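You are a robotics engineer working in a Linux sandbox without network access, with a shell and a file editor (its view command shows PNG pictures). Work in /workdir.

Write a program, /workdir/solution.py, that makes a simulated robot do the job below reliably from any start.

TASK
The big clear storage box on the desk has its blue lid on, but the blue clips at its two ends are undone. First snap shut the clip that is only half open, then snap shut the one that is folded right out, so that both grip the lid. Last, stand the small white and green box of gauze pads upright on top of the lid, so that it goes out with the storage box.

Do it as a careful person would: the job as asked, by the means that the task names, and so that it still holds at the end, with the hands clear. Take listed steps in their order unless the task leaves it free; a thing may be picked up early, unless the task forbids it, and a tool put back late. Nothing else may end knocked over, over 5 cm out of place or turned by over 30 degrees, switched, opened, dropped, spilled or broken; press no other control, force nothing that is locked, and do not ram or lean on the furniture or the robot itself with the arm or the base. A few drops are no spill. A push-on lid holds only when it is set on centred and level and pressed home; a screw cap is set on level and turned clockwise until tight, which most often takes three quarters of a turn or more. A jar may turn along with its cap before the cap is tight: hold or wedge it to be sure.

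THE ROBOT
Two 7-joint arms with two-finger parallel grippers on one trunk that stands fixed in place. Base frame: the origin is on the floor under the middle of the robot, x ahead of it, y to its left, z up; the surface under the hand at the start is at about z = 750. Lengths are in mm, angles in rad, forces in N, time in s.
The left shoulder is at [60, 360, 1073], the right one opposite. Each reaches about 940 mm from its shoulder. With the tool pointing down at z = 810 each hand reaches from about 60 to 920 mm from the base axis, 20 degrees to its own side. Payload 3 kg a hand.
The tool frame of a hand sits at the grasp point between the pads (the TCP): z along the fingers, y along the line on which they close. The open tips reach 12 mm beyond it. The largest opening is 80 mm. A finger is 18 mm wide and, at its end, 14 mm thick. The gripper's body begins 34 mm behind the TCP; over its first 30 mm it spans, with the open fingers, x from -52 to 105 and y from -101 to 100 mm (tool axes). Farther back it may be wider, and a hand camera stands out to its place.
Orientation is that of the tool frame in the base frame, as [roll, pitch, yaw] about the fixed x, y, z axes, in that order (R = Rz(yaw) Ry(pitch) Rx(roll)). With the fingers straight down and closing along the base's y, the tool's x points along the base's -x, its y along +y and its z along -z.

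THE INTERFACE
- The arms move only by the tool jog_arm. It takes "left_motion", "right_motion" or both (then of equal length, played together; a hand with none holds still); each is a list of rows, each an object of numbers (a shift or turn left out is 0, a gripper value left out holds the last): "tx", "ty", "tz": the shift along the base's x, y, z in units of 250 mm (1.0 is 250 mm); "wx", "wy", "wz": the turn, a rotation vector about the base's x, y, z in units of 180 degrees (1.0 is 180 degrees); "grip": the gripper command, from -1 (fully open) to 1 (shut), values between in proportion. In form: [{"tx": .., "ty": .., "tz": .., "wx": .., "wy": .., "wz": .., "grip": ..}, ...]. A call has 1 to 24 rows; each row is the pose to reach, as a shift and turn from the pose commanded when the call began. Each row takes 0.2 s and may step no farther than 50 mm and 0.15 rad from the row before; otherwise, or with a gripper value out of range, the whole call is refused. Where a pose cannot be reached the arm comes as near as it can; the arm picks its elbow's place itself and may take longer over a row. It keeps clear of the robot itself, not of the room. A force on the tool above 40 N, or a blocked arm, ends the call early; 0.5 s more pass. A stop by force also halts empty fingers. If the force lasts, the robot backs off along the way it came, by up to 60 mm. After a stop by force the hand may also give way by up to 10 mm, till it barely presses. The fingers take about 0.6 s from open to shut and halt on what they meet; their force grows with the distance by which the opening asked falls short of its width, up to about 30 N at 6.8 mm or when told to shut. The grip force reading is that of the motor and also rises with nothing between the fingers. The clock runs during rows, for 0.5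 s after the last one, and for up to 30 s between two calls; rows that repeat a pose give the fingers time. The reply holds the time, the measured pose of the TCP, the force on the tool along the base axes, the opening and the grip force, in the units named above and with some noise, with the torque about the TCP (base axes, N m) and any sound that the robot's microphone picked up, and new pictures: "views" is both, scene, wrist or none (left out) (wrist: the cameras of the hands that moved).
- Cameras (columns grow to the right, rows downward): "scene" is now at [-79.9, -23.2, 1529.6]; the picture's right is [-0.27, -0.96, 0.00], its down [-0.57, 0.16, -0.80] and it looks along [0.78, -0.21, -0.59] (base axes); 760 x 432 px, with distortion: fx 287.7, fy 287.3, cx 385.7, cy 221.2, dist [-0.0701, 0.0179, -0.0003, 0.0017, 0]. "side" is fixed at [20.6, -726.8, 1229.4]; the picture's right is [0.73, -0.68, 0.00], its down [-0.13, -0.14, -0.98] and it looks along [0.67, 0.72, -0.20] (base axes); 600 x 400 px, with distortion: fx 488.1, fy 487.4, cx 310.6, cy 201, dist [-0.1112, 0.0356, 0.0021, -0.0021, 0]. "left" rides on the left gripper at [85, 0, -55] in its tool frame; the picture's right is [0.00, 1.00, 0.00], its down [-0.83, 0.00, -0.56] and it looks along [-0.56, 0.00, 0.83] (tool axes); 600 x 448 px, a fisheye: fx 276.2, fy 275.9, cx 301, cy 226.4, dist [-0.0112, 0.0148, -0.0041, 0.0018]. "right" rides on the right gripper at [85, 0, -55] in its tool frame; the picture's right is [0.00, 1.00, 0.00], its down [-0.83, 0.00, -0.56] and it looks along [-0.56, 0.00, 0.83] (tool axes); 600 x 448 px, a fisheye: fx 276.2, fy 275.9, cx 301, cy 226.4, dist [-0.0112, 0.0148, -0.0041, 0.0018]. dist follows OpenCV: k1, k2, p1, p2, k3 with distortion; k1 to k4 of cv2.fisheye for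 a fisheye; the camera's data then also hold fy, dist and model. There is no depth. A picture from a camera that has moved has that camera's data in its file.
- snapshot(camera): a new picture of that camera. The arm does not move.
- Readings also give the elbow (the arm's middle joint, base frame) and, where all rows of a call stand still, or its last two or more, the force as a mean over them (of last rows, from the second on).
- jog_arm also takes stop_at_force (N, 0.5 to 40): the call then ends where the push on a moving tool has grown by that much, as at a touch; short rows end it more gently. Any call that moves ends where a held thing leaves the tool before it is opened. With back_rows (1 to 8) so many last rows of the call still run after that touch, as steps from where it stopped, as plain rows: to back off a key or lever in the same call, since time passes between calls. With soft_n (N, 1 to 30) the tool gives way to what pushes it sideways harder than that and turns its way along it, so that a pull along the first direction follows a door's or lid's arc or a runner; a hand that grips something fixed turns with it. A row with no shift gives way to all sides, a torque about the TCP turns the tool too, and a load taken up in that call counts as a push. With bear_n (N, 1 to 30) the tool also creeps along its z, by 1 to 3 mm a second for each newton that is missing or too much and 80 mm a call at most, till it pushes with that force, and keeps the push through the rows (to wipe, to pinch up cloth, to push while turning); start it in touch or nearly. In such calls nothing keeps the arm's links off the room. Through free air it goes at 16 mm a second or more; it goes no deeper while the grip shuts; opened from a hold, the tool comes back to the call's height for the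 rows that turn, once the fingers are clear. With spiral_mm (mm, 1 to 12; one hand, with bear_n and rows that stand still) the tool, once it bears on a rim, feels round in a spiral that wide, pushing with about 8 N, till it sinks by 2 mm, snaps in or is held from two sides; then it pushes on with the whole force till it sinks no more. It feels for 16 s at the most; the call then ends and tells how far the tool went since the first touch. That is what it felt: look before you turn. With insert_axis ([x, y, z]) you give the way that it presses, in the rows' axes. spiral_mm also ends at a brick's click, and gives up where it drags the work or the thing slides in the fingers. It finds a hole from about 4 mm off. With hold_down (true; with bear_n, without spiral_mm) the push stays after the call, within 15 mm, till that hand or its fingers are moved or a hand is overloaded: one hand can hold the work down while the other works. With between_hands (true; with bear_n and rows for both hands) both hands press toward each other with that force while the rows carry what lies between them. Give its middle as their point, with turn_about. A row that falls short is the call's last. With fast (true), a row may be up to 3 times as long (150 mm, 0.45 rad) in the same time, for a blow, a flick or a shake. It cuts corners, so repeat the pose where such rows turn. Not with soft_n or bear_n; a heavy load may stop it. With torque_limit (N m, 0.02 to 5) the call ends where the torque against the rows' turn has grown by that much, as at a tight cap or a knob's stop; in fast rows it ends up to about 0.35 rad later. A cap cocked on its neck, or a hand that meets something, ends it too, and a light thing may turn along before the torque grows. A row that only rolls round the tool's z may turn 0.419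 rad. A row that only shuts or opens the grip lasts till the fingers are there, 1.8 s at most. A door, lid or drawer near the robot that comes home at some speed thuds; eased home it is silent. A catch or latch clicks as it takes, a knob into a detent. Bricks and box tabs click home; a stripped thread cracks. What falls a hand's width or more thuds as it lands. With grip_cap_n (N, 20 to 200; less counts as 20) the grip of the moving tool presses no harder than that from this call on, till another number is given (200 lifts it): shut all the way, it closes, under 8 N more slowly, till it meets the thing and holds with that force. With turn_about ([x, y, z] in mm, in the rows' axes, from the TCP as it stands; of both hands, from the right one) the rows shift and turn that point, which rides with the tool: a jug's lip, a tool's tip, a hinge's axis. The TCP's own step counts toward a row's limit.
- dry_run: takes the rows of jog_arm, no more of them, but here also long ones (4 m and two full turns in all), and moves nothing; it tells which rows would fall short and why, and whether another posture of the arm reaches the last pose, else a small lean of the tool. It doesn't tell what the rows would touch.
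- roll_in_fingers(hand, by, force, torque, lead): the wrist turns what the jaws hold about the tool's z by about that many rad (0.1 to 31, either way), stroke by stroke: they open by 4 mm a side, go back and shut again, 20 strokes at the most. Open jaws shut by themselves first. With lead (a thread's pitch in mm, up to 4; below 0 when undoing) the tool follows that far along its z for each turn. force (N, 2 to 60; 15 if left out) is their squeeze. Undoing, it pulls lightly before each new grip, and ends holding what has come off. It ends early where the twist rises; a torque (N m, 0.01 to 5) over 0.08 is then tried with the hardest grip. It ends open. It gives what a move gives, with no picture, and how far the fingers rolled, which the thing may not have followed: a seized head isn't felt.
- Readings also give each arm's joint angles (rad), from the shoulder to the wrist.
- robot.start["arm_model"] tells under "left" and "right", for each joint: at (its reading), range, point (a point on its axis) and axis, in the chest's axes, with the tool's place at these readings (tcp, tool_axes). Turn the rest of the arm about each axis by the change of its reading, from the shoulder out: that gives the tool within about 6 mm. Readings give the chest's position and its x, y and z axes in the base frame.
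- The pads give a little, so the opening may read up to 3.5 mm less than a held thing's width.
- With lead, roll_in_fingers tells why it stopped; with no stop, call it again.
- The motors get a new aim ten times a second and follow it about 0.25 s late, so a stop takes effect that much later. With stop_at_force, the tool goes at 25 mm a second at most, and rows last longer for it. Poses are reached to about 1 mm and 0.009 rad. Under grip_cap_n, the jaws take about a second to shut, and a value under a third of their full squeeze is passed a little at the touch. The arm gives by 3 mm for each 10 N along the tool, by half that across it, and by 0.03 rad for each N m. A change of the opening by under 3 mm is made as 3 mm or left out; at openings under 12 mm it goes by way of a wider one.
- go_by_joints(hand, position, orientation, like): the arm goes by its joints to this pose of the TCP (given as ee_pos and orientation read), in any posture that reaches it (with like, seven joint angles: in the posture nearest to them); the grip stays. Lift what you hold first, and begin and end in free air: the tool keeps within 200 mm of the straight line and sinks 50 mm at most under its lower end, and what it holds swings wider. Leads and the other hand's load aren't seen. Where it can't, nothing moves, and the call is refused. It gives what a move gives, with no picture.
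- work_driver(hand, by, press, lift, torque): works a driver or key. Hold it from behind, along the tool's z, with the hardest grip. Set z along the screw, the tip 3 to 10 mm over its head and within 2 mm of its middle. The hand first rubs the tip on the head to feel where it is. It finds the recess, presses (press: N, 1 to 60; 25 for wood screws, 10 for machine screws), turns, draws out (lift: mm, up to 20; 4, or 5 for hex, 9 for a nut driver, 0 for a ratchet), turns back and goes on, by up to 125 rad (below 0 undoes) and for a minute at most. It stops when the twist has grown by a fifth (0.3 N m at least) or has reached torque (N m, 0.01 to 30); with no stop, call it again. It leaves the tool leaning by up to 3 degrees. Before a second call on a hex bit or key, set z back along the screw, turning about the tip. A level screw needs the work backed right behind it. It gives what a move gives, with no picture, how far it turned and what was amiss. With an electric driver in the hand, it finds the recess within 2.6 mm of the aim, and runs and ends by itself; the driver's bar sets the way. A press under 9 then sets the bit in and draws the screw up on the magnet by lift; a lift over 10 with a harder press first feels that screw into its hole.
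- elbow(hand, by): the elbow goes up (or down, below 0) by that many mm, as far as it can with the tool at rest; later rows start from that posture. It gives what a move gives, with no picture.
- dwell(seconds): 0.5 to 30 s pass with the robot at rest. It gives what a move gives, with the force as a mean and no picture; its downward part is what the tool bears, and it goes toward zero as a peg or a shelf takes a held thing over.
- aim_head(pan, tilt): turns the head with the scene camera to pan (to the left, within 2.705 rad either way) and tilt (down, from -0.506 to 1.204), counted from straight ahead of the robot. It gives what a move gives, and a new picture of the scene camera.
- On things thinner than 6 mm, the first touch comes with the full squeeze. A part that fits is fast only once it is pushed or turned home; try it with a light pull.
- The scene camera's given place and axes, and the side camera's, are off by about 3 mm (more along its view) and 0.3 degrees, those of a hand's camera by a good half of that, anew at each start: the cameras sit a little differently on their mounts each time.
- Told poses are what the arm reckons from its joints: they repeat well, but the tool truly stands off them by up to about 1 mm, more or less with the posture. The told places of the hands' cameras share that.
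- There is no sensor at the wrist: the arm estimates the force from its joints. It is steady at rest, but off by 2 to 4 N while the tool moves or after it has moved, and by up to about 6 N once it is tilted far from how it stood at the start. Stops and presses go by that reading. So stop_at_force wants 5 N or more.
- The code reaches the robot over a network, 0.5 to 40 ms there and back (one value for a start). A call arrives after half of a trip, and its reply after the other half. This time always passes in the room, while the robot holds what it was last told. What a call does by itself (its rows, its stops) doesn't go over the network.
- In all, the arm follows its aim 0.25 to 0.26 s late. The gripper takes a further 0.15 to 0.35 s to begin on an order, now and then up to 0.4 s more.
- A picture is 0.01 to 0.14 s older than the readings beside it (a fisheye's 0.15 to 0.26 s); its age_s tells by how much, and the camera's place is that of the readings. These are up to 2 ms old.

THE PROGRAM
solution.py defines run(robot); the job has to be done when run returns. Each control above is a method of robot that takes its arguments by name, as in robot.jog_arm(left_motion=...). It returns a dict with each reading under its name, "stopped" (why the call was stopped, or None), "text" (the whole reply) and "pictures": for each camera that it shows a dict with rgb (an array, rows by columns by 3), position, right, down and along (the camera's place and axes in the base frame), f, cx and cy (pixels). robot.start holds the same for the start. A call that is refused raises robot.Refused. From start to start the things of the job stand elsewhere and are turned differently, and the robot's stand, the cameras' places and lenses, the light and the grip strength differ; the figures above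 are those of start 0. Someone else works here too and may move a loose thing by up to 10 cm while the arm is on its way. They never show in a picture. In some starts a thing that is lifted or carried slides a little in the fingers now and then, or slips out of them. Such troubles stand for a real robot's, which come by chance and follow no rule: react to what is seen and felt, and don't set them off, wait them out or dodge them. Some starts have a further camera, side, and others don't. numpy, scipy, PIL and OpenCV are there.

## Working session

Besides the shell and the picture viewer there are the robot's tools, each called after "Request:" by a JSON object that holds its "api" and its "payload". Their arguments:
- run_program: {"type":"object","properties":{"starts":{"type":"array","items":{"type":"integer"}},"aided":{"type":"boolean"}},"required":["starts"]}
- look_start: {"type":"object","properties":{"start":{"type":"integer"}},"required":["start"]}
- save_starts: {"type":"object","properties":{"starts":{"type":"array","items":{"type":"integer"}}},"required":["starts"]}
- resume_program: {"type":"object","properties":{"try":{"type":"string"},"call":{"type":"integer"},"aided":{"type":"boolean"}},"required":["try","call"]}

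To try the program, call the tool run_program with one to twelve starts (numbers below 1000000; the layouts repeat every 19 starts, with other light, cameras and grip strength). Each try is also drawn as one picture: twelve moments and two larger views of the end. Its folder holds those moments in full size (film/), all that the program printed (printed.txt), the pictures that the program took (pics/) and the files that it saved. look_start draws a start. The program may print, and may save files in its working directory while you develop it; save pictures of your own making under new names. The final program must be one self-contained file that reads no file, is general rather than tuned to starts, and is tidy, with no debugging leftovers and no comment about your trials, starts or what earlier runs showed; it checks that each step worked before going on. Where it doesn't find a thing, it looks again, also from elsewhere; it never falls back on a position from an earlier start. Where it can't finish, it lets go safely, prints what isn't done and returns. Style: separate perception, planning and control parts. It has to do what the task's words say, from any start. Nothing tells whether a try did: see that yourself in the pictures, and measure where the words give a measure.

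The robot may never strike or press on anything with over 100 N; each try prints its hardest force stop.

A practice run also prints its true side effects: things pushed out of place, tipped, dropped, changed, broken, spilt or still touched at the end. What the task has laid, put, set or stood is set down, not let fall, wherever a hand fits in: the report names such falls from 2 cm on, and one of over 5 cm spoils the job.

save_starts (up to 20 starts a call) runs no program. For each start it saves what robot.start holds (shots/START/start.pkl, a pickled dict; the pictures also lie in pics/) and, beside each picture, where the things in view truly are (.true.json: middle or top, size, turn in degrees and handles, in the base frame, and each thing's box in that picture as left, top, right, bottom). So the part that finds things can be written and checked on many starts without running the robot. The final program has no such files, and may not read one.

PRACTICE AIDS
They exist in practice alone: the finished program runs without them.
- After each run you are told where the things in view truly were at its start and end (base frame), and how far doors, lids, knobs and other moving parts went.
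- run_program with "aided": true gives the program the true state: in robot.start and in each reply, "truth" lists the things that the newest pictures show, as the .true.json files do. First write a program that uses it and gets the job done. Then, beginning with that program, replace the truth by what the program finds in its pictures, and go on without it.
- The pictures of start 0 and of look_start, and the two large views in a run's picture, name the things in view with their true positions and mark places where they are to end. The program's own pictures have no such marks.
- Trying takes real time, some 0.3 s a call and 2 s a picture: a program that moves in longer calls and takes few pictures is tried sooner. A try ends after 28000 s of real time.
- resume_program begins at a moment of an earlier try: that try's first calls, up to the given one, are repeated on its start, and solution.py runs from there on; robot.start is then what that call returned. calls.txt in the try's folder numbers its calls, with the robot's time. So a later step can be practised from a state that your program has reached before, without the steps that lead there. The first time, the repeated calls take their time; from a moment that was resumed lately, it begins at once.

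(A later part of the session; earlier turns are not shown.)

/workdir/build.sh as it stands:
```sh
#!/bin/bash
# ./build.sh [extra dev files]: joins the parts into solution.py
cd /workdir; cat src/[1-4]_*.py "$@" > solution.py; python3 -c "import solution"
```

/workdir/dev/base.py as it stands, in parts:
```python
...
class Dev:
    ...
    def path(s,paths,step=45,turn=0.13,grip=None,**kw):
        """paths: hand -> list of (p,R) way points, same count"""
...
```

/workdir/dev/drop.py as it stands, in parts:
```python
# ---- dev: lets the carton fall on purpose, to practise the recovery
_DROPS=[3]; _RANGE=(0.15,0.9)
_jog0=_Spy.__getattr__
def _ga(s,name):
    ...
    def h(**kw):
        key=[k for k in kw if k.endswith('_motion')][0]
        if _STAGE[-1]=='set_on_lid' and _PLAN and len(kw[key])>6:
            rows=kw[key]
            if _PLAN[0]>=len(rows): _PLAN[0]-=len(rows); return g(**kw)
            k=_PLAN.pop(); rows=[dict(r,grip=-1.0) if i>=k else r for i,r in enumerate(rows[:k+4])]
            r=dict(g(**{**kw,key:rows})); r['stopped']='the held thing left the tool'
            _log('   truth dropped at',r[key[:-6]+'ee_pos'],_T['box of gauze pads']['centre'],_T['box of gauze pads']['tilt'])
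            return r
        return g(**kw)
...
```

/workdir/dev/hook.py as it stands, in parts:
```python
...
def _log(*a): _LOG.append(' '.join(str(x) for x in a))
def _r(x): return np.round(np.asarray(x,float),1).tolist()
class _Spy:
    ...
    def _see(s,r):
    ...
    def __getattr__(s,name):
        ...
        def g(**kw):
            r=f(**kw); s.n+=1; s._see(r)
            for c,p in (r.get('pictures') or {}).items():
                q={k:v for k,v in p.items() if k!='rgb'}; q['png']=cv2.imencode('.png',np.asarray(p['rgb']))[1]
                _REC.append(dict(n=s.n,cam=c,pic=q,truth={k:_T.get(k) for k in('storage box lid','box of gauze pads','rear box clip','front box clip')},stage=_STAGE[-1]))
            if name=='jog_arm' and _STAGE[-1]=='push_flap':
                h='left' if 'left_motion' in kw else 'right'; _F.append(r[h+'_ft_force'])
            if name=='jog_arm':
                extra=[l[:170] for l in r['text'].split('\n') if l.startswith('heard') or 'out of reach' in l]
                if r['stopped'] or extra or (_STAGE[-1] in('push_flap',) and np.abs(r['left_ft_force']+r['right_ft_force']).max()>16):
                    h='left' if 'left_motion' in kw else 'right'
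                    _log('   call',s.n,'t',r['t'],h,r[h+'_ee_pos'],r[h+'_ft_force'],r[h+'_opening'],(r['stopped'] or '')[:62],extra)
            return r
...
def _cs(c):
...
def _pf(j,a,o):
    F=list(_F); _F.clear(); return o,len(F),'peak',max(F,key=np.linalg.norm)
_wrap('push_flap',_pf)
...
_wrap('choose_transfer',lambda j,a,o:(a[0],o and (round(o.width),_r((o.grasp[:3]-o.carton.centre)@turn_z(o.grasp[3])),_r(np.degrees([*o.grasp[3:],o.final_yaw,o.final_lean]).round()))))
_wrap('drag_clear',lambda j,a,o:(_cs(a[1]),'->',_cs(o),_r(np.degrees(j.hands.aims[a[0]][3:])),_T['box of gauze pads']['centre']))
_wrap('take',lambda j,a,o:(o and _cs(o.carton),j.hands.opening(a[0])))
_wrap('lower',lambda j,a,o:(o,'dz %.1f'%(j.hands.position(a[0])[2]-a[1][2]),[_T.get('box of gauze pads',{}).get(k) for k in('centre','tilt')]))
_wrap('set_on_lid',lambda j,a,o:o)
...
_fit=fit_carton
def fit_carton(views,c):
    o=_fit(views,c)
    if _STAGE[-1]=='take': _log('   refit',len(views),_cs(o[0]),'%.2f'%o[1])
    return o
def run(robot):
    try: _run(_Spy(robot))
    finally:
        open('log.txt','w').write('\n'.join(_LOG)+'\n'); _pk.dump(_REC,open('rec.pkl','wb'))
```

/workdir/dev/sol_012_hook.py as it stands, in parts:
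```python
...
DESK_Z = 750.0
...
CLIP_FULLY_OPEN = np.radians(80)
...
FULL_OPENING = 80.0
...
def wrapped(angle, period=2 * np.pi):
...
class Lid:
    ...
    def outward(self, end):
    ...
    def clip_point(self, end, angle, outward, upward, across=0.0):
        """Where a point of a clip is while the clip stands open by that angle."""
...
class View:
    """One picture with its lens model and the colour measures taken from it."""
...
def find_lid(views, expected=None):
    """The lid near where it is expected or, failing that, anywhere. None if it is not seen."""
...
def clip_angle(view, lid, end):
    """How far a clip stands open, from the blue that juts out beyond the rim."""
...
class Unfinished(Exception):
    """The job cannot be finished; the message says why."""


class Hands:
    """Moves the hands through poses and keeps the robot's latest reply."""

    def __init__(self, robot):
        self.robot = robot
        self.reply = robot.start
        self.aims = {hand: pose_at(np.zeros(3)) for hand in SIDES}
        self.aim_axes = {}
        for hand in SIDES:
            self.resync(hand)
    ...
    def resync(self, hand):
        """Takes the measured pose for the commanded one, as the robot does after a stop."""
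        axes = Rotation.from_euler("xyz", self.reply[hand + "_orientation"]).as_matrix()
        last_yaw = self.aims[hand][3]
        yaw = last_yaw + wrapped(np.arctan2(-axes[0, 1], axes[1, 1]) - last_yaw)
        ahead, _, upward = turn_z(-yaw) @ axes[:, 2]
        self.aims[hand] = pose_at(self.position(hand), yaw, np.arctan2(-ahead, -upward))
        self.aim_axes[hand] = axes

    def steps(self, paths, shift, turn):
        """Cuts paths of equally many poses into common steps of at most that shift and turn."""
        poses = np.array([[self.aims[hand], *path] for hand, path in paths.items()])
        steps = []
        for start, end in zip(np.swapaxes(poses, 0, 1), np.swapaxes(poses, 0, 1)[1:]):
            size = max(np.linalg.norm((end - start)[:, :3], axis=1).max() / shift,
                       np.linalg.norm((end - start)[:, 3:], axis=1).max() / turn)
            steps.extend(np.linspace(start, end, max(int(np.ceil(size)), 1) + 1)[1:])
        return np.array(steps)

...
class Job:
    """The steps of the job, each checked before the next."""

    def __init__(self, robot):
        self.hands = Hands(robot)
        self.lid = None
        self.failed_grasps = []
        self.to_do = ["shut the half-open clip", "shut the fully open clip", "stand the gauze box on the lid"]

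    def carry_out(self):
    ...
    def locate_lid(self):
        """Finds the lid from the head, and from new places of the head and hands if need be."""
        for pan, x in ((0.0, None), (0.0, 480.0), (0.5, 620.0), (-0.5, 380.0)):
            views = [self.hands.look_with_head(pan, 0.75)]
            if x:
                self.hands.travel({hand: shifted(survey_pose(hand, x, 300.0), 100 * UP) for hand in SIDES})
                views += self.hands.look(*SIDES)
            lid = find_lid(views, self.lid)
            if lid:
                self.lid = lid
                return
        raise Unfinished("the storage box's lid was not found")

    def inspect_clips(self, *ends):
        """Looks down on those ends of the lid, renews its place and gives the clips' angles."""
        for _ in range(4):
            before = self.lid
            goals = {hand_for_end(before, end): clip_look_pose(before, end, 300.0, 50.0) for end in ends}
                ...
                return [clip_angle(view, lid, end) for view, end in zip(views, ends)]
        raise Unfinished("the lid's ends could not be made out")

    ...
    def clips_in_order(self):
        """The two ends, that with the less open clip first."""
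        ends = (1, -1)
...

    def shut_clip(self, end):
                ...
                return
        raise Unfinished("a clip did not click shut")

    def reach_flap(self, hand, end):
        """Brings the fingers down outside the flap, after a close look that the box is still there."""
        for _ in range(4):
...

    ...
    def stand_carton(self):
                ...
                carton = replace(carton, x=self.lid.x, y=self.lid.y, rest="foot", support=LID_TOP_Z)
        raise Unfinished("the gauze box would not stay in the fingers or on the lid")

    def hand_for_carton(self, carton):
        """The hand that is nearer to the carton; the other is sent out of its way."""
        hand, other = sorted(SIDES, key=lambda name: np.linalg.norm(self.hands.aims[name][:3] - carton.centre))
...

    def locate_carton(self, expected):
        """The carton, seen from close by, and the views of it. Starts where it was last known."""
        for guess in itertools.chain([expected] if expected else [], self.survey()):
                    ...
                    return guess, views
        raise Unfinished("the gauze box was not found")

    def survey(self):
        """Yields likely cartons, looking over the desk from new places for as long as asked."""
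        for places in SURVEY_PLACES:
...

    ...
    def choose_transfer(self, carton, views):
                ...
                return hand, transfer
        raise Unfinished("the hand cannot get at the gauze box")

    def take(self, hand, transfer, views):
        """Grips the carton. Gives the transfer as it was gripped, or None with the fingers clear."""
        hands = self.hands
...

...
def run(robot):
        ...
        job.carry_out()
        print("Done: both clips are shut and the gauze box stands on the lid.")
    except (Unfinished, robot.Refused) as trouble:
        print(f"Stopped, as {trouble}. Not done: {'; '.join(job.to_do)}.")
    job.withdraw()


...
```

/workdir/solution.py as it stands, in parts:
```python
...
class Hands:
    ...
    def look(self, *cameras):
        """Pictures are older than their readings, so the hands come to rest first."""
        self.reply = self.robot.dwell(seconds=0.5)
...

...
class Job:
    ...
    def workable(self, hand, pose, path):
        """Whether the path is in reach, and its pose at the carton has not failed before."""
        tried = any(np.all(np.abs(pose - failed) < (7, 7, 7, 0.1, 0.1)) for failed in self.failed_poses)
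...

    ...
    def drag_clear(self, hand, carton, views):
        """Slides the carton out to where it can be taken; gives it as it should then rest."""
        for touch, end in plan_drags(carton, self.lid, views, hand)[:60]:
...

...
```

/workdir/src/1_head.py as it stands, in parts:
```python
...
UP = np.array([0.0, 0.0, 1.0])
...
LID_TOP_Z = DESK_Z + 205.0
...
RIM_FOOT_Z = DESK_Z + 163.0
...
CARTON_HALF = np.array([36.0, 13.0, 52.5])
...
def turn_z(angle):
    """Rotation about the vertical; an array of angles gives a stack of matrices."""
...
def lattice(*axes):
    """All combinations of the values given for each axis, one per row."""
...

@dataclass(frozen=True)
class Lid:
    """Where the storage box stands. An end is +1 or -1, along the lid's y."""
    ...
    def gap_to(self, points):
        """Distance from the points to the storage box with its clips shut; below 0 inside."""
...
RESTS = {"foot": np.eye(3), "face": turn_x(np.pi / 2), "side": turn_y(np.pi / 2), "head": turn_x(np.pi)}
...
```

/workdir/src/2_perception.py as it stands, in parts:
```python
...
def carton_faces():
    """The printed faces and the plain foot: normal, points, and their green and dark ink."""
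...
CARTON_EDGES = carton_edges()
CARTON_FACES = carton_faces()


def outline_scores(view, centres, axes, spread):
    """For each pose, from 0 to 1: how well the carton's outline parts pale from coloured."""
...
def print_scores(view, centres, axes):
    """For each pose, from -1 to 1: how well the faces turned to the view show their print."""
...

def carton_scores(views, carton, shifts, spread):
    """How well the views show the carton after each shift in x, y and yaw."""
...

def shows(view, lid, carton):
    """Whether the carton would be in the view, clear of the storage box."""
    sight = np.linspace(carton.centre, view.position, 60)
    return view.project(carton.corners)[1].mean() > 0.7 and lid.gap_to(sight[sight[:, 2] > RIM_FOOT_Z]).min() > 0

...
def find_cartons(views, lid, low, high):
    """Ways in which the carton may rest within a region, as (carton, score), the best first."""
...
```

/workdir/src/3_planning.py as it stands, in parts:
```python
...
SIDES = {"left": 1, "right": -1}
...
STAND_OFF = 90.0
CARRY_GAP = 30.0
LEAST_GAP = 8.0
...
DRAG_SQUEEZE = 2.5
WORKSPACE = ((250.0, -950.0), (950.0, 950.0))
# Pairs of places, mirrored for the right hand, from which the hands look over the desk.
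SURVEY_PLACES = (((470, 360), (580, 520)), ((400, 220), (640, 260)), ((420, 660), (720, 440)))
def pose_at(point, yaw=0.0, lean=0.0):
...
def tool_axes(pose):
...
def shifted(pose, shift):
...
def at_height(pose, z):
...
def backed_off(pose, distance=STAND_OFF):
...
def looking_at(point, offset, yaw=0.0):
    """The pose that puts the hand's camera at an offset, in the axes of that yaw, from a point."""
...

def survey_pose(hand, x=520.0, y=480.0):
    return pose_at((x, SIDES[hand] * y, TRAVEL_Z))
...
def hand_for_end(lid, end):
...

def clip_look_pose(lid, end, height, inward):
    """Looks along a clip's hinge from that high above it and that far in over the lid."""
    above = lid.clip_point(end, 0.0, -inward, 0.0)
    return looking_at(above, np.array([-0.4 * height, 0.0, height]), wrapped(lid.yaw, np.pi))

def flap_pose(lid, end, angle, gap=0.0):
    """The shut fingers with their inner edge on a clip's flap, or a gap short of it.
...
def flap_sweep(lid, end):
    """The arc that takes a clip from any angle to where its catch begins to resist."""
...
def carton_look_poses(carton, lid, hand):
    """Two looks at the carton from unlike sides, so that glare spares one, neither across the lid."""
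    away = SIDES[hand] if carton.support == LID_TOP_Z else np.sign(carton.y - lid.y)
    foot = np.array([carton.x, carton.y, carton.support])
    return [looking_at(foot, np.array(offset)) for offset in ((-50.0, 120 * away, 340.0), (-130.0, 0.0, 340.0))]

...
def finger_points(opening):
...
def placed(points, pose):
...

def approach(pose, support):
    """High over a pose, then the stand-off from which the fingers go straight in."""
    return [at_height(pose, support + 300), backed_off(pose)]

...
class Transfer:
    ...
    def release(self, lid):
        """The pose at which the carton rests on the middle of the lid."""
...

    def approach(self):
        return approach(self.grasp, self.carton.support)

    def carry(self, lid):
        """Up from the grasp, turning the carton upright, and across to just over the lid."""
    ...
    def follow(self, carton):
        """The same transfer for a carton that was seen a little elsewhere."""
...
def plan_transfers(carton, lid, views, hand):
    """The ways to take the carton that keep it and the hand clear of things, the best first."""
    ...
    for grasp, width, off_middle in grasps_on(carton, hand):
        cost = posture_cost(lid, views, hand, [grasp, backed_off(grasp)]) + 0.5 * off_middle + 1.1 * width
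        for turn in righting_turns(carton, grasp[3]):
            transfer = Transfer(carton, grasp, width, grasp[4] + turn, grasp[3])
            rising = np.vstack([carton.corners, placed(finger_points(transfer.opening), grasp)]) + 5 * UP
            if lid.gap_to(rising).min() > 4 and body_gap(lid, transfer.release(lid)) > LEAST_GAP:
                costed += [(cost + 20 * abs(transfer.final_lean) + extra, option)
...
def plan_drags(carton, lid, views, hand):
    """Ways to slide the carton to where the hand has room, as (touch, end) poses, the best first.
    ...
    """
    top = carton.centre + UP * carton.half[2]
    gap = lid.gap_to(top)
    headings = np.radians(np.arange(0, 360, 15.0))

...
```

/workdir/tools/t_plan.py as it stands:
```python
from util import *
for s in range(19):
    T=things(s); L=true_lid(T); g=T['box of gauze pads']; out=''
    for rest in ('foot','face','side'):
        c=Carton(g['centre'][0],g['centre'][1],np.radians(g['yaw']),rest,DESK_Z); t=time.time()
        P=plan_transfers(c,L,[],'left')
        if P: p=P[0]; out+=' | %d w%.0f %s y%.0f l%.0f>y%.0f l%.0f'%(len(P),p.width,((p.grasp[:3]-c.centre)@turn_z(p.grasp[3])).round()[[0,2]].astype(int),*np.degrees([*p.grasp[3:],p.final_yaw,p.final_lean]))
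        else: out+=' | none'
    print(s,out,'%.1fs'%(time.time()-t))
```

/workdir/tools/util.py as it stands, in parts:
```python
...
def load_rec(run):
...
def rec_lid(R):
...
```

```bash
cd /workdir && python3 - <<'E'
p='src/1_head.py'; s=open(p).read()
i=s.index('@dataclass(frozen=True)\nclass Carton')
s=s[:i]+'''def carton_axes(rest, angles):
    """The carton's axes for each row of (tilt about x, tilt about y, yaw)."""
    return Rotation.from_rotvec(angles * [1, 1, 0]).as_matrix() @ turn_z(angles[..., 2]) @ RESTS[rest]


@dataclass(frozen=True)
class Carton:
    """How the carton of gauze pads rests on something at the height of support."""
    x: float
    y: float
    yaw: float
    rest: str
    support: float
    tilt_x: float = 0.0
    tilt_y: float = 0.0

    @property
    def angles(self):
        return np.array([self.tilt_x, self.tilt_y, self.yaw])

    @property
    def axes(self):
        return carton_axes(self.rest, self.angles)

    @property
    def half(self):
        """Half its size along the level axes of its yaw and along the vertical."""
        return np.abs(RESTS[self.rest]) @ CARTON_HALF

    @property
    def centre(self):
        return np.array([self.x, self.y, self.support + self.half[2]])

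    @property
    def top(self):
        """The point of its surface straight above its centre."""
        return self.centre + UP / np.max(np.abs(self.axes[2]) / CARTON_HALF)

    @property
    def corners(self):
        return self.centre + (lattice([-1, 1], [-1, 1], [-1, 1]) * CARTON_HALF) @ self.axes.T

    @property
    def is_on_lid(self):
        return self.support > RIM_FOOT_Z

    @property
    def stands_on_lid(self):
        return abs(self.support - LID_TOP_Z) < 8 and self.axes[2, 2] > np.cos(0.15)

    def nudged(self, nudge):
        """The carton after a shift along x, y and z and a change of its three angles."""
        tilt_x, tilt_y, yaw = self.angles + nudge[3:]
        return Carton(self.x + nudge[0], self.y + nudge[1], yaw, self.rest, self.support + nudge[2], tilt_x, tilt_y)


'''
open(p,'w').write(s)

p='src/2_perception.py'; s=open(p).read()
i=s.index('def carton_scores'); j=s.index('def shows(')
s=s[:i]+'''def carton_scores(views, carton, nudges, spread):
    """How well the views show the carton after each of the nudges."""
    centres = carton.centre + nudges[:, :3]
    axes = carton_axes(carton.rest, carton.angles + nudges[:, 3:])
    return np.mean([outline_scores(view, centres, axes, spread) + print_scores(view, centres, axes)
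                    for view in views], axis=0)


def fit_carton(views, carton, ways=LEVEL_NUDGES):
    """Climbs from a rough place to the best one; gives the carton and its score."""
    for step, spread in ((4.0, 5.0), (2.0, 3.0), (1.0, 1.8), (0.5, 1.2)):
        nudges = ways * step / [1, 1, 1, 45, 45, 45]
        for _ in range(8):
            best = nudges[np.argmax(carton_scores(views, carton, nudges, spread))]
            if not best.any():
                break
            carton = carton.nudged(best)
    return carton, carton_scores(views, carton, np.zeros((1, 6)), 2.5)[0]


'''+s[j:]
s=s.replace('''CARTON_FACES = carton_faces()
''','''CARTON_FACES = carton_faces()
FREE_NUDGES = lattice(*[[0, -1, 1]] * 6)
LEVEL_NUDGES = FREE_NUDGES[~FREE_NUDGES[:, 2:5].any(axis=1)]
''')
s=s.replace("lid.gap_to(sight[sight[:, 2] > RIM_FOOT_Z]).min() > 0","np.all(lid.gap_to(sight[sight[:, 2] > RIM_FOOT_Z]) > 0)")
s=s.replace("sight = np.linspace(carton.centre, view.position, 60)","sight = np.linspace(carton.top, view.position, 60)")
s=s.rstrip('\n')+'''


def pin_down_carton(views, lid, near):
    """The best carton near a place, and its score. It rests level unless a tilt fits much better."""
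    level = find_cartons(views, lid, near[:2] - 190, near[:2] + 190)
    best_of_each_rest = list({carton.rest: carton for carton, _ in reversed(level)}.values())
    tilted = [(carton, score - 0.15) for carton, score in
              (fit_carton(views, carton, FREE_NUDGES) for carton in best_of_each_rest)]
    return max(level + tilted, key=lambda entry: entry[1], default=(None, 0.0))


'''
open(p,'w').write(s)
E
cat > /tmp/a.py <<'E'
import sys; sys.path.insert(0,'/workdir/tools')
from util import *
for run in sys.argv[1:]:
    R=load_rec(run); L=rec_lid(R)
    V=[r for r in R if r['stage']=='look_closely']
    for a,b in list(zip(V[::2],V[1::2]))[:4]:
        g=b['truth']['box of gauze pads']; views=[a['view'],b['view']]
        t=time.time(); level=find_cartons(views,L,np.array(g['centre'][:2])-190,np.array(g['centre'][:2])+190); t1=time.time()-t
        if not level: continue
        best={c.rest:(c,q) for c,q in reversed(level)}; out=''
        for c,q in sorted(best.values(),key=lambda e:-e[1]):
            f,q2=fit_carton(views,c,FREE_NUDGES)
            out+=' | %s %.2f>%.2f %s %s'%(c.rest,q,q2,(f.centre-g['centre']).round().astype(int),np.degrees(f.angles[:2]).round().astype(int)) if q2>0.9 else ' | %.2f'%q2
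        print(run[4:],g['centre'][2],g['tilt'],out,'%.1f %.1fs'%(t1,time.time()-t))
E
python3 /tmp/a.py 013_start17 012_start16 014_start10 012_start29 > /tmp/o1 & python3 /tmp/a.py 012_start23 013_start11 012_start20 012_start25 >/tmp/o2; wait; cat /tmp/o1 /tmp/o2
```

```text
start17 802.0 0  | foot 1.52>1.54 [ 0 -2  1] [ 0 -1] | 0.65 | 0.47 | 0.34 1.0 3.6s
start17 993.0 0  | 0.67 | 0.50 | 0.23 | 0.17 0.7 5.2s
start17 993.0 0  | foot 0.97>1.45 [-2 -3  0] [ 0 -1] | 0.47 | 0.35 | 0.43 2.0 5.9s
start17 993.0 0  | foot 0.88>1.48 [-1 -3 -4] [1 0] | 0.45 | 0.42 | 0.46 1.8 5.1s
start16 802.0 0  | foot 1.60>1.61 [-1  0  0] [1 0] | 0.66 | 0.62 | 0.48 1.0 4.1s
start16 786.0 90  | side 1.15>1.18 [-1 -1  0] [0 1] | 0.49 | 0.73 | 0.42 1.5 4.1s
start16 786.0 90  | side 1.32>1.31 [ 0  0 -2] [ 1 -1] | 0.52 | 0.35 | 0.51 1.3 4.8s
start16 1008.0 0  | foot 1.47>1.51 [ 0 -1 -5] [-1  0] | 0.70 | 0.39 | 0.54 1.8 6.0s
start10 763.0 90  | face 1.70>1.70 [-1 -2  2] [-1  1] | 0.61 | 0.30 | 0.24 1.6 4.1s
start10 763.0 90  | face 1.69>1.69 [-1 -2  2] [-1  0] | 0.40 | 0.28 | 0.33 1.8 5.0s
start10 763.0 90  | face 1.72>1.72 [-1 -2  0] [ 1 -1] | 0.67 | 0.53 | 0.28 1.6 3.9s
start10 1008.0 0  | foot 1.40>1.43 [ 0 -2  0] [-1 -1] | 0.84 | 0.52 | 0.50 2.1 5.7s
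start29 802.0 0  | foot 1.45>1.49 [ 2 -3 -1] [-1 -1] | 0.76 | 0.68 | 0.55 1.9 5.7s
start29 1008.0 0  | foot 1.42>1.46 [ 2 -3 -3] [-1 -1] | 0.86 | 0.35 | 0.27 1.7 4.6s
start23 802.0 0  | foot 1.60>1.62 [ 3 -1  0] [ 1 -1] | 0.50 | 0.61 | 0.31 1.5 4.0s
start23 763.0 90  | face 1.80>1.80 [3 0 0] [0 1] | 0.37 | 0.29 | 0.63 1.6 4.1s
start23 763.0 90  | face 1.77>1.79 [ 2  0 -2] [ 1 -3] | 0.66 | 0.46 | 0.48 1.7 4.6s
start23 763.0 90  | face 1.79>1.80 [ 2 -1 -2] [ 0 -1] | 0.66 | 0.50 | 0.42 2.0 4.6s
start11 802.0 0  | foot 1.33>1.37 [ 2  1 -2] [-1 -1] | 0.62 | 0.51 | 0.39 1.5 4.6s
start11 803.0 0  | foot 1.31>1.36 [ 2  1 -2] [-1 -1] | 0.61 | 0.49 | 0.39 1.4 4.2s
start11 802.0 0  | foot 1.34>1.38 [2 1 0] [-1 -1] | 0.61 | 0.48 | 0.41 1.1 4.0s
start11 803.0 0  | foot 1.26>1.31 [1 1 1] [-1 -2] | 0.56 | 0.51 | 0.40 1.4 4.4s
start20 802.0 0  | foot 1.57>1.58 [ 1 -1  1] [-1 -1] | 0.65 | 0.65 | 0.49 1.6 4.4s
start20 1008.0 0  | foot 1.46>1.51 [0 0 4] [-1 -1] | 0.67 | 0.54 | 0.55 1.7 4.4s
start25 802.0 0  | foot 1.44>1.48 [ 1 -1 -4] [-1 -1] | 0.57 | 0.28 | 0.21 1.4 4.3s
start25 1008.0 0  | foot 1.53>1.53 [ 1  0 -4] [-1  0] | 0.64 | 0.40 | 0.58 1.5 4.4s
```

```bash
cd /workdir && cat > src/4_control.py <<'E'
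# ======================================================================================
# Control
# ======================================================================================

CLIP_ATTEMPTS = 8
CARTON_ATTEMPTS = 14
PRESS_LIMIT = 34.0
CARTON_GRIP = 20.0
SURE_SCORE = 1.0
ROW_TURN = 0.12


class Unfinished(Exception):
    """The job cannot be finished; the message says why."""


class Hands:
    """Moves the hands through poses and keeps the robot's latest reply."""

    def __init__(self, robot):
        self.robot = robot
        self.reply = robot.start
        self.clicks = 0
        self.aims = {hand: pose_at(np.zeros(3)) for hand in SIDES}
        self.aim_axes = {}
        for hand in SIDES:
            self.resync(hand)

    def note(self, reply):
        self.reply = reply
        self.clicks += sum(line.count("click") for line in reply["text"].splitlines() if line.startswith("heard"))

    def position(self, hand):
        return np.array(self.reply[hand + "_ee_pos"], float)

    def force(self, hand):
        return np.linalg.norm(self.reply[hand + "_ft_force"])

    def opening(self, hand):
        return self.reply[hand + "_opening"]

    def resync(self, hand):
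        """Takes the measured pose for the commanded one, as the robot does after a stop."""
        axes = Rotation.from_euler("xyz", self.reply[hand + "_orientation"]).as_matrix()
        last_yaw = self.aims[hand][3]
        yaw = last_yaw + wrapped(np.arctan2(-axes[0, 1], axes[1, 1]) - last_yaw)
        ahead, _, upward = turn_z(-yaw) @ axes[:, 2]
        self.aims[hand] = pose_at(self.position(hand), yaw, np.arctan2(-ahead, -upward))
        self.aim_axes[hand] = axes

    def turn_to(self, hand, pose):
        return Rotation.from_matrix(tool_axes(pose) @ self.aim_axes[hand].T).as_rotvec()

    def level(self, hand):
        """Turns the line on which the fingers close level, should it have been left askew."""
        turn = self.turn_to(hand, self.aims[hand])
        if np.linalg.norm(turn) > 0.025:
            parts = np.linspace(0, 1, int(np.linalg.norm(turn) / ROW_TURN) + 2)[1:]
            self.jog({hand: [motion_row(np.zeros(3), part * turn) for part in parts]})
            self.resync(hand)

    def steps(self, paths, shift, turn):
        """Cuts paths of equally many poses into common steps of at most that shift and turn."""
        stations = np.swapaxes([[self.aims[hand], *path] for hand, path in paths.items()], 0, 1)
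        steps = []
        for start, end in zip(stations, stations[1:]):
            size = max(np.linalg.norm((end - start)[:, :3], axis=1).max() / shift,
                       np.linalg.norm((end - start)[:, 3:], axis=1).max() / turn)
            steps.extend(np.linspace(start, end, max(int(np.ceil(size)), 1) + 1)[1:])
        return np.array(steps)

    def rows(self, hand, poses, opening=None):
        return [motion_row(pose[:3] - self.aims[hand][:3], self.turn_to(hand, pose), opening) for pose in poses]

    def reaches(self, hand, path):
        for shift, turn in ((150, 0.5), (300, 0.9), (600, 1.5)):
            poses = self.steps({hand: path}, shift, turn)[:, 0]
            if len(poses) <= 24:
                break
        try:
            return "short" not in self.robot.dry_run(**{hand + "_motion": self.rows(hand, poses)})["text"]
        except self.robot.Refused:
            return False

    def jog(self, rows, **limits):
        """Plays rows for each hand named. False if the robot refused, stopped or fell short."""
        try:
            self.note(self.robot.jog_arm(**{hand + "_motion": rows[hand] for hand in rows}, **limits))
        except self.robot.Refused:
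            return False
        if self.reply["stopped"] or "out of reach" in self.reply["text"]:
            for hand in rows:
                self.resync(hand)
            return False
        return True

    def move_together(self, paths, opening=None, stride=45.0, **limits):
        """Runs a path for each hand named. True if all of it was run."""
        for hand in paths:
            self.level(hand)
        steps = self.steps(paths, stride, ROW_TURN)
        for batch in np.array_split(steps, np.ceil(len(steps) / 24)):
            rows = {hand: self.rows(hand, batch[:, index], opening) for index, hand in enumerate(paths)}
            if not self.jog(rows, **limits):
                return False
            for hand, pose in zip(paths, batch[-1]):
                self.aims[hand], self.aim_axes[hand] = pose, tool_axes(pose)
        return True

    def move(self, hand, *path, **options):
        return self.move_together({hand: path}, **options)

    def travel(self, goals, opening=None):
        return self.move_together({hand: way_overhead(self.aims[hand], goals[hand]) for hand in goals}, opening)

    def set_opening(self, hand, opening, **limits):
        return self.move(hand, *[self.aims[hand]] * 2, opening=opening, **limits)

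    def back_off(self, hand):
        return self.move(hand, backed_off(self.aims[hand]), stride=20.0)

    def look(self, *cameras):
        """Pictures are older than their readings, so the hands come to rest first."""
        self.note(self.robot.dwell(seconds=0.5))
        return [View(self.robot.snapshot(camera=camera)["pictures"][camera]) for camera in cameras]

    def look_with_head(self, pan, tilt):
        self.note(self.robot.aim_head(pan=pan, tilt=tilt))
        return self.look("scene")


def motion_row(shift, turn, opening=None):
    row = dict(zip(("tx", "ty", "tz", "wx", "wy", "wz"), map(float, (*shift / 250, *turn / np.pi))))
    return row if opening is None else {**row, "grip": float(1 - 2 * opening / FULL_OPENING)}


class Job:
    """The steps of the job, each checked before the next."""

    def __init__(self, robot):
        self.hands = Hands(robot)
        self.lid = None
        self.failed_poses = []
        self.to_do = ["shut the half-open clip", "shut the fully open clip", "stand the gauze box on the lid"]

    def carry_out(self):
        self.locate_lid()
        for end in self.clips_in_order():
            self.shut_clip(end)
            self.to_do.pop(0)
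        self.stand_carton()
        self.to_do.pop(0)

    def withdraw(self):
        for hand in SIDES:
            self.hands.travel({hand: survey_pose(hand)})

    # ------------------------------------------------------------------------ the lid

    def locate_lid(self):
        """Finds the lid from the head, and from new places of the head and hands if need be."""
        for pan, x in ((0.0, None), (0.0, 480.0), (0.5, 620.0), (-0.5, 380.0)):
            views = self.hands.look_with_head(pan, 0.75)
            if x:
                self.hands.travel({hand: shifted(survey_pose(hand, x, 300.0), 100 * UP) for hand in SIDES})
                views += self.hands.look(*SIDES)
            lid = find_lid(views, self.lid)
            if lid:
                self.lid = lid
                return
        raise Unfinished("the storage box's lid was not found")

    def inspect_clips(self, *ends):
        """Looks down on those ends of the lid, renews its place and gives the clips' angles."""
        for _ in range(4):
            before = self.lid
            goals = {hand_for_end(before, end): clip_look_pose(before, end) for end in ends}
            self.hands.travel(goals, opening=0.0)
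            views = self.hands.look(*goals)
            lid = find_lid(views, before)
            if lid is None:
                self.locate_lid()
                continue
            self.lid = lid
            if np.linalg.norm(lid.centre - before.centre) < 25:
                return [clip_angle(view, lid, end) for view, end in zip(views, ends)]
        raise Unfinished("the lid's ends could not be made out")

    # ------------------------------------------------------------------------ the clips

    def clips_in_order(self):
        """The two ends, that with the less open clip first."""
        ends = (1, -1)
        return [end for _, end in sorted(zip(self.inspect_clips(*ends), ends))]

    def shut_clip(self, end):
        """Works at a clip until it has been heard to click and is seen to lie on the rim."""
        clicks_before = self.hands.clicks
        for attempt in range(CLIP_ATTEMPTS):
            hand = hand_for_end(self.lid, end)
            if self.reach_flap(hand, end):
                self.push_flap(hand, end, inward_share=0.3 + 0.15 * (attempt % 4))
            angle, = self.inspect_clips(end)
            if angle > np.radians(15):
                clicks_before = self.hands.clicks
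            if self.hands.clicks > clicks_before:
                return
        raise Unfinished("a clip did not click shut")

    def reach_flap(self, hand, end):
        """Brings the fingers down outside the flap, after a close look that the box is still there."""
        for _ in range(4):
            before = self.lid
            if not self.hands.move(hand, shifted(flap_pose(before, end, CLIP_FULLY_OPEN, gap=12.0), 100 * UP)):
                return False
            lid = find_lid(self.hands.look(hand), before)
            if lid is None:
                return False
            self.lid = lid
            if np.linalg.norm(lid.clip_point(end, 0, 0, 0) - before.clip_point(end, 0, 0, 0)) < 6:
                start = flap_pose(lid, end, CLIP_FULLY_OPEN, gap=12.0)
                return (self.hands.move(hand, shifted(start, 35 * UP))
                        and self.hands.move(hand, start, stop_at_force=10))
        return False

    def push_flap(self, hand, end, inward_share):
        """Swings the flap in, then presses it down harder and harder until it clicks."""
        hands = self.hands
        clicks_before = hands.clicks
        hands.move(hand, *flap_sweep(self.lid, end), stop_at_force=18)
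        inward = -self.lid.outward(end)
        for step in range(16):
            if hands.clicks > clicks_before or hands.force(hand) > PRESS_LIMIT:
                break
            share = 1.0 if step < 2 else inward_share
            if not hands.move(hand, shifted(hands.aims[hand], 1.5 * (share * inward - UP))):
                break

    # ------------------------------------------------------------------------ finding the carton

    def hand_for_carton(self, carton):
        """The hand that is nearer to the carton; the other is sent out of its way."""
        hand, other = sorted(SIDES, key=lambda name: np.linalg.norm(self.hands.aims[name][:3] - carton.centre))
        if np.linalg.norm(self.hands.aims[other] - survey_pose(other)) > 1:
            self.hands.travel({other: survey_pose(other)})
        return hand

    def locate_carton(self, expected):
        """The carton, seen from close by, and the views of it. Starts where it was last known."""
        for guess in itertools.chain([expected] if expected else [], self.survey()):
            for _ in range(2):
                views = self.look_closely(guess)
                place = guess.centre
                guess, score = pin_down_carton(views, self.lid, place)
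                if score < 0.75 * SURE_SCORE:
                    break
                if score > SURE_SCORE and np.linalg.norm(guess.centre - place) < 70:
                    return guess, views
        raise Unfinished("the gauze box was not found")

    def survey(self):
        """Yields likely cartons, looking over the desk from new places for as long as asked."""
        for places in SURVEY_PLACES:
            views = []
            for x, y in places:
                self.hands.travel({hand: survey_pose(hand, x, y) for hand in SIDES}, opening=FULL_OPENING)
                views += self.hands.look(*SIDES)
            self.lid = find_lid(views, self.lid) or self.lid
            tried = []
            for carton, _ in find_cartons(views, self.lid, *WORKSPACE):
                if len(tried) < 2 and all(np.linalg.norm(carton.centre - other) > 80 for other in tried):
                    tried.append(carton.centre)
                    yield carton

    def look_closely(self, carton):
        hand = self.hand_for_carton(carton)
        views = []
        for pose in carton_look_poses(carton, self.lid, hand):
            self.hands.travel({hand: pose}, opening=FULL_OPENING)
            views += self.hands.look(hand)
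        return views

    # ------------------------------------------------------------------------ moving the carton

    def stand_carton(self):
        """Works at the carton until it has been set down on the lid and is seen to stand there."""
        carton, set_down = None, False
        for _ in range(CARTON_ATTEMPTS):
            carton, views = self.locate_carton(carton)
            if set_down and carton.stands_on_lid:
                return
            hand = self.hand_for_carton(carton)
            transfer = self.choose_transfer(hand, carton, views)
            if transfer is None:
                carton, set_down = self.drag_clear(hand, carton, views), False
                continue
            transfer = self.take(hand, transfer, views)
            set_down = transfer is not None and self.set_on_lid(hand, transfer)
            if set_down:
                carton = Carton(self.lid.x, self.lid.y, 0.0, "foot", LID_TOP_Z)
        raise Unfinished("the gauze box would not stay in the fingers or on the lid")

    def workable(self, hand, pose, path):
        """Whether the path is in reach, and its pose at the carton has not failed before."""
        tried = any(np.all(np.abs(pose - failed) < (7, 7, 7, 0.1, 0.1)) for failed in self.failed_poses)
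        return not tried and self.hands.reaches(hand, path)

    def choose_transfer(self, hand, carton, views):
        for transfer in plan_transfers(carton, self.lid, views, hand)[:150]:
            path = [*approach(transfer.grasp, carton), transfer.grasp, *transfer.carry(self.lid),
                    transfer.release(self.lid)]
            if self.workable(hand, transfer.grasp, path):
                return transfer
        return None

    def come_near(self, hand, pose, carton, opening):
        over, near = approach(pose, carton)
        return self.hands.travel({hand: over}, opening) and self.hands.move(hand, near)

    def drag_clear(self, hand, carton, views):
        """Slides the carton out to where it can be taken; gives it as it should then rest."""
        hands = self.hands
        for touch, end in plan_drags(carton, self.lid, views, hand)[:60]:
            if not self.workable(hand, touch, [*approach(touch, carton), touch, end]):
                continue
            self.failed_poses.append(touch)
            if not self.come_near(hand, touch, carton, opening=0.0):
                return carton
            dragged = (hands.move(hand, shifted(touch, 8 * UP), stop_at_force=8)
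                       and hands.move(hand, touch, stride=1.0, stop_at_force=14)
                       and hands.move(hand, end, stop_at_force=14))
            hands.back_off(hand)
            return replace(carton, x=end[0], y=end[1]) if dragged else carton
        raise Unfinished("the hand cannot get at the gauze box")

    def take(self, hand, transfer, views):
        """Grips the carton. Gives the transfer as it was gripped, or None with the fingers clear."""
        hands = self.hands
        if self.come_near(hand, transfer.grasp, transfer.carton, transfer.opening):
            last_look = hands.look(hand)
            carton, score = fit_carton(last_look, transfer.carton)
            if score < 0.6 * SURE_SCORE or np.linalg.norm(carton.centre - transfer.carton.centre) > 8:
                self.failed_poses.append(transfer.grasp)
                return None
            transfer = transfer.follow(fit_carton(views + last_look, transfer.carton)[0])
            if hands.move(hand, backed_off(transfer.grasp), transfer.grasp, stop_at_force=7):
                hands.set_opening(hand, 0.0, grip_cap_n=CARTON_GRIP)
                if self.holds(hand, transfer):
                    return transfer
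            self.let_go(hand, transfer)
        self.failed_poses.append(transfer.grasp)
        return None

    def holds(self, hand, transfer):
        lost = "left the tool" in (self.hands.reply["stopped"] or "")
        return not lost and abs(self.hands.opening(hand) - transfer.width) < 4.5

    def set_on_lid(self, hand, transfer):
        """Carries the carton over and sets it down, or else puts it back. The hand ends up empty."""
        lifted, over_lid = transfer.carry(self.lid)
        set_down = (self.hands.move(hand, lifted, over_lid, stride=25.0) and self.holds(hand, transfer)
                    and self.lower(hand, transfer, transfer.release(self.lid)))
        if not set_down and self.holds(hand, transfer):
            self.failed_poses.append(transfer.grasp)
            self.hands.move(hand, at_height(self.hands.aims[hand], lifted[2]), lifted, stride=25.0)
            self.lower(hand, transfer, transfer.grasp)
        self.let_go(hand, transfer)
        return set_down

    def lower(self, hand, transfer, resting):
        """Goes down toward the pose at which the carton should rest. True once the touch is felt.

        A stop higher up counts only if it recurs: the carton may have slid down in the fingers.
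        """
        hands = self.hands
        for _ in range(6):
            before = hands.position(hand)[2]
            if hands.move(hand, shifted(resting, -12 * UP), stop_at_force=5) or not self.holds(hand, transfer):
                return False
            height = hands.position(hand)[2]
            if height < resting[2] + 2 or before - height < 2.5:
                return True
        return False

    def let_go(self, hand, transfer):
        self.hands.set_opening(hand, transfer.opening)
        self.hands.back_off(hand)


def run(robot):
    job = Job(robot)
    try:
        job.carry_out()
        print("Done: both clips are shut and the gauze box stands on the lid.")
    except (Unfinished, robot.Refused) as trouble:
        print(f"Stopped, as {trouble}. Not done: {'; '.join(job.to_do)}.")
    job.withdraw()
E
python3 - <<'E'
p='/workdir/src/3_planning.py'; s=open(p).read()
s=s.replace('''def survey_pose(''','''def way_overhead(start, goal):
    """A way that passes above everything on the desk, the carton on the lid included."""
    hang = 40.0 + 60.0 * max(abs(start[4]), abs(goal[4]))
    safe = max(LID_TOP_Z + 2 * CARTON_HALF[2] + hang, min(start[2], goal[2]))
    return [at_height(start, max(start[2], safe)), at_height(goal, max(goal[2], safe)), goal]


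def survey_pose(''')
s=s.replace('''def clip_look_pose(lid, end, height, inward):
    """Looks along a clip's hinge from that high above it and that far in over the lid."""
    above = lid.clip_point(end, 0.0, -inward, 0.0)
    return looking_at(above, np.array([-0.4 * height, 0.0, height]), wrapped(lid.yaw, np.pi))''','''def clip_look_pose(lid, end):
    """Looks down on a clip from a little way in over the lid, so that its flap stands out."""
    return looking_at(lid.clip_point(end, 0.0, -50.0, 0.0), np.array([-120.0, 0.0, 300.0]), wrapped(lid.yaw, np.pi))''')
s=s.replace("away = SIDES[hand] if carton.support == LID_TOP_Z else np.sign(carton.y - lid.y)","away = SIDES[hand] if carton.is_on_lid else np.sign(carton.y - lid.y)")
s=s.replace('''    return [looking_at(foot, np.array(offset)) for offset in ((-50.0, 120 * away, 340.0), (-130.0, 0.0, 340.0))]''','''    height = 320.0 if carton.is_on_lid else 360.0
    return [looking_at(foot, np.array([x, y, height])) for x, y in ((-50.0, 120 * away), (-130.0, 0.0))]''')
s=s.replace('''def approach(pose, support):
    """High over a pose, then the stand-off from which the fingers go straight in."""
    return [at_height(pose, support + 300), backed_off(pose)]''','''def approach(pose, carton):
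    """High over a pose at the carton, then the stand-off from which the fingers go straight in."""
    return [at_height(pose, carton.support + (220 if carton.is_on_lid else 300)), backed_off(pose)]''')
s=s.replace('''    def approach(self):
        return approach(self.grasp, self.carton.support)

''','')
s=s.replace('''            if lid.gap_to(rising).min() > 4 and body_gap''','''            rises_freely = carton.is_on_lid or lid.gap_to(rising).min() > 4
            if rises_freely and body_gap''')
s=s.replace("placed(finger_points(transfer.opening), grasp)]) + 5 * UP","placed(finger_points(transfer.opening), grasp)])")
s=s.replace('''    top = carton.centre + UP * carton.half[2]
    gap = lid.gap_to(top)
''','''    if carton.is_on_lid:
        return []
    top = carton.top
    gap = lid.gap_to(top)
''')
s=s.replace("CARRY_GAP = 30.0","CARRY_GAP = 35.0")
s=s.replace("((250.0, -950.0), (950.0, 950.0))","((250.0, -950.0), (900.0, 950.0))")
s=s.replace("0.5 * off_middle + 1.1 * width","0.5 * off_middle + 1.4 * width")
open(p,'w').write(s)
p='/workdir/dev/hook.py'; s=open(p).read()
s=s.replace("j.hands.position(a[0])[2]-a[1][2]","j.hands.position(a[0])[2]-a[2][2]")
s=s.replace("def fit_carton(views,c):\n    o=_fit(views,c)","def fit_carton(views,c,*a):\n    o=_fit(views,c,*a)")
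s=s.replace("return o,len(F),'peak',max(F,key=np.linalg.norm)","return j.hands.clicks,len(F),'peak',max(F,key=np.linalg.norm)")
s=s.replace("def run(robot):","""_pin=pin_down_carton
def pin_down_carton(*a):
    o=_pin(*a)
    if o[0] and o[0].support not in(DESK_Z,LID_TOP_Z): _log('   truth free fit',_cs(o[0]),_r(np.degrees(o[0].angles[:2])),'%.2f'%o[1])
    return o
def run(robot):""")
s=s.replace("_T['box of gauze pads']['centre']))\n","_T.get('box of gauze pads',{}).get('centre')))\n")
s=s.replace("            r=f(**kw); s.n+=1; s._see(r)","            try: r=f(**kw)\n            except s.Refused as e: _log('   truth REFUSED',name,e); raise\n            s.n+=1; s._see(r)")
open(p,'w').write(s)
E
sed -i 's/_RANGE=(0.15,0.9)/_RANGE=(0.4,0.85)/; s/_DROPS=\[3\]/_DROPS=[2]/' dev/drop.py; ./build.sh dev/hook.py dev/drop.py; python3 tools/t_plan.py | sed -n '16p'
```

```text
15  | 48 w26 [20 35] y-195 l38>y-195 l38 | none | 32 w26 [30 21] y-195 l30>y-52 l-60 0.1s
```

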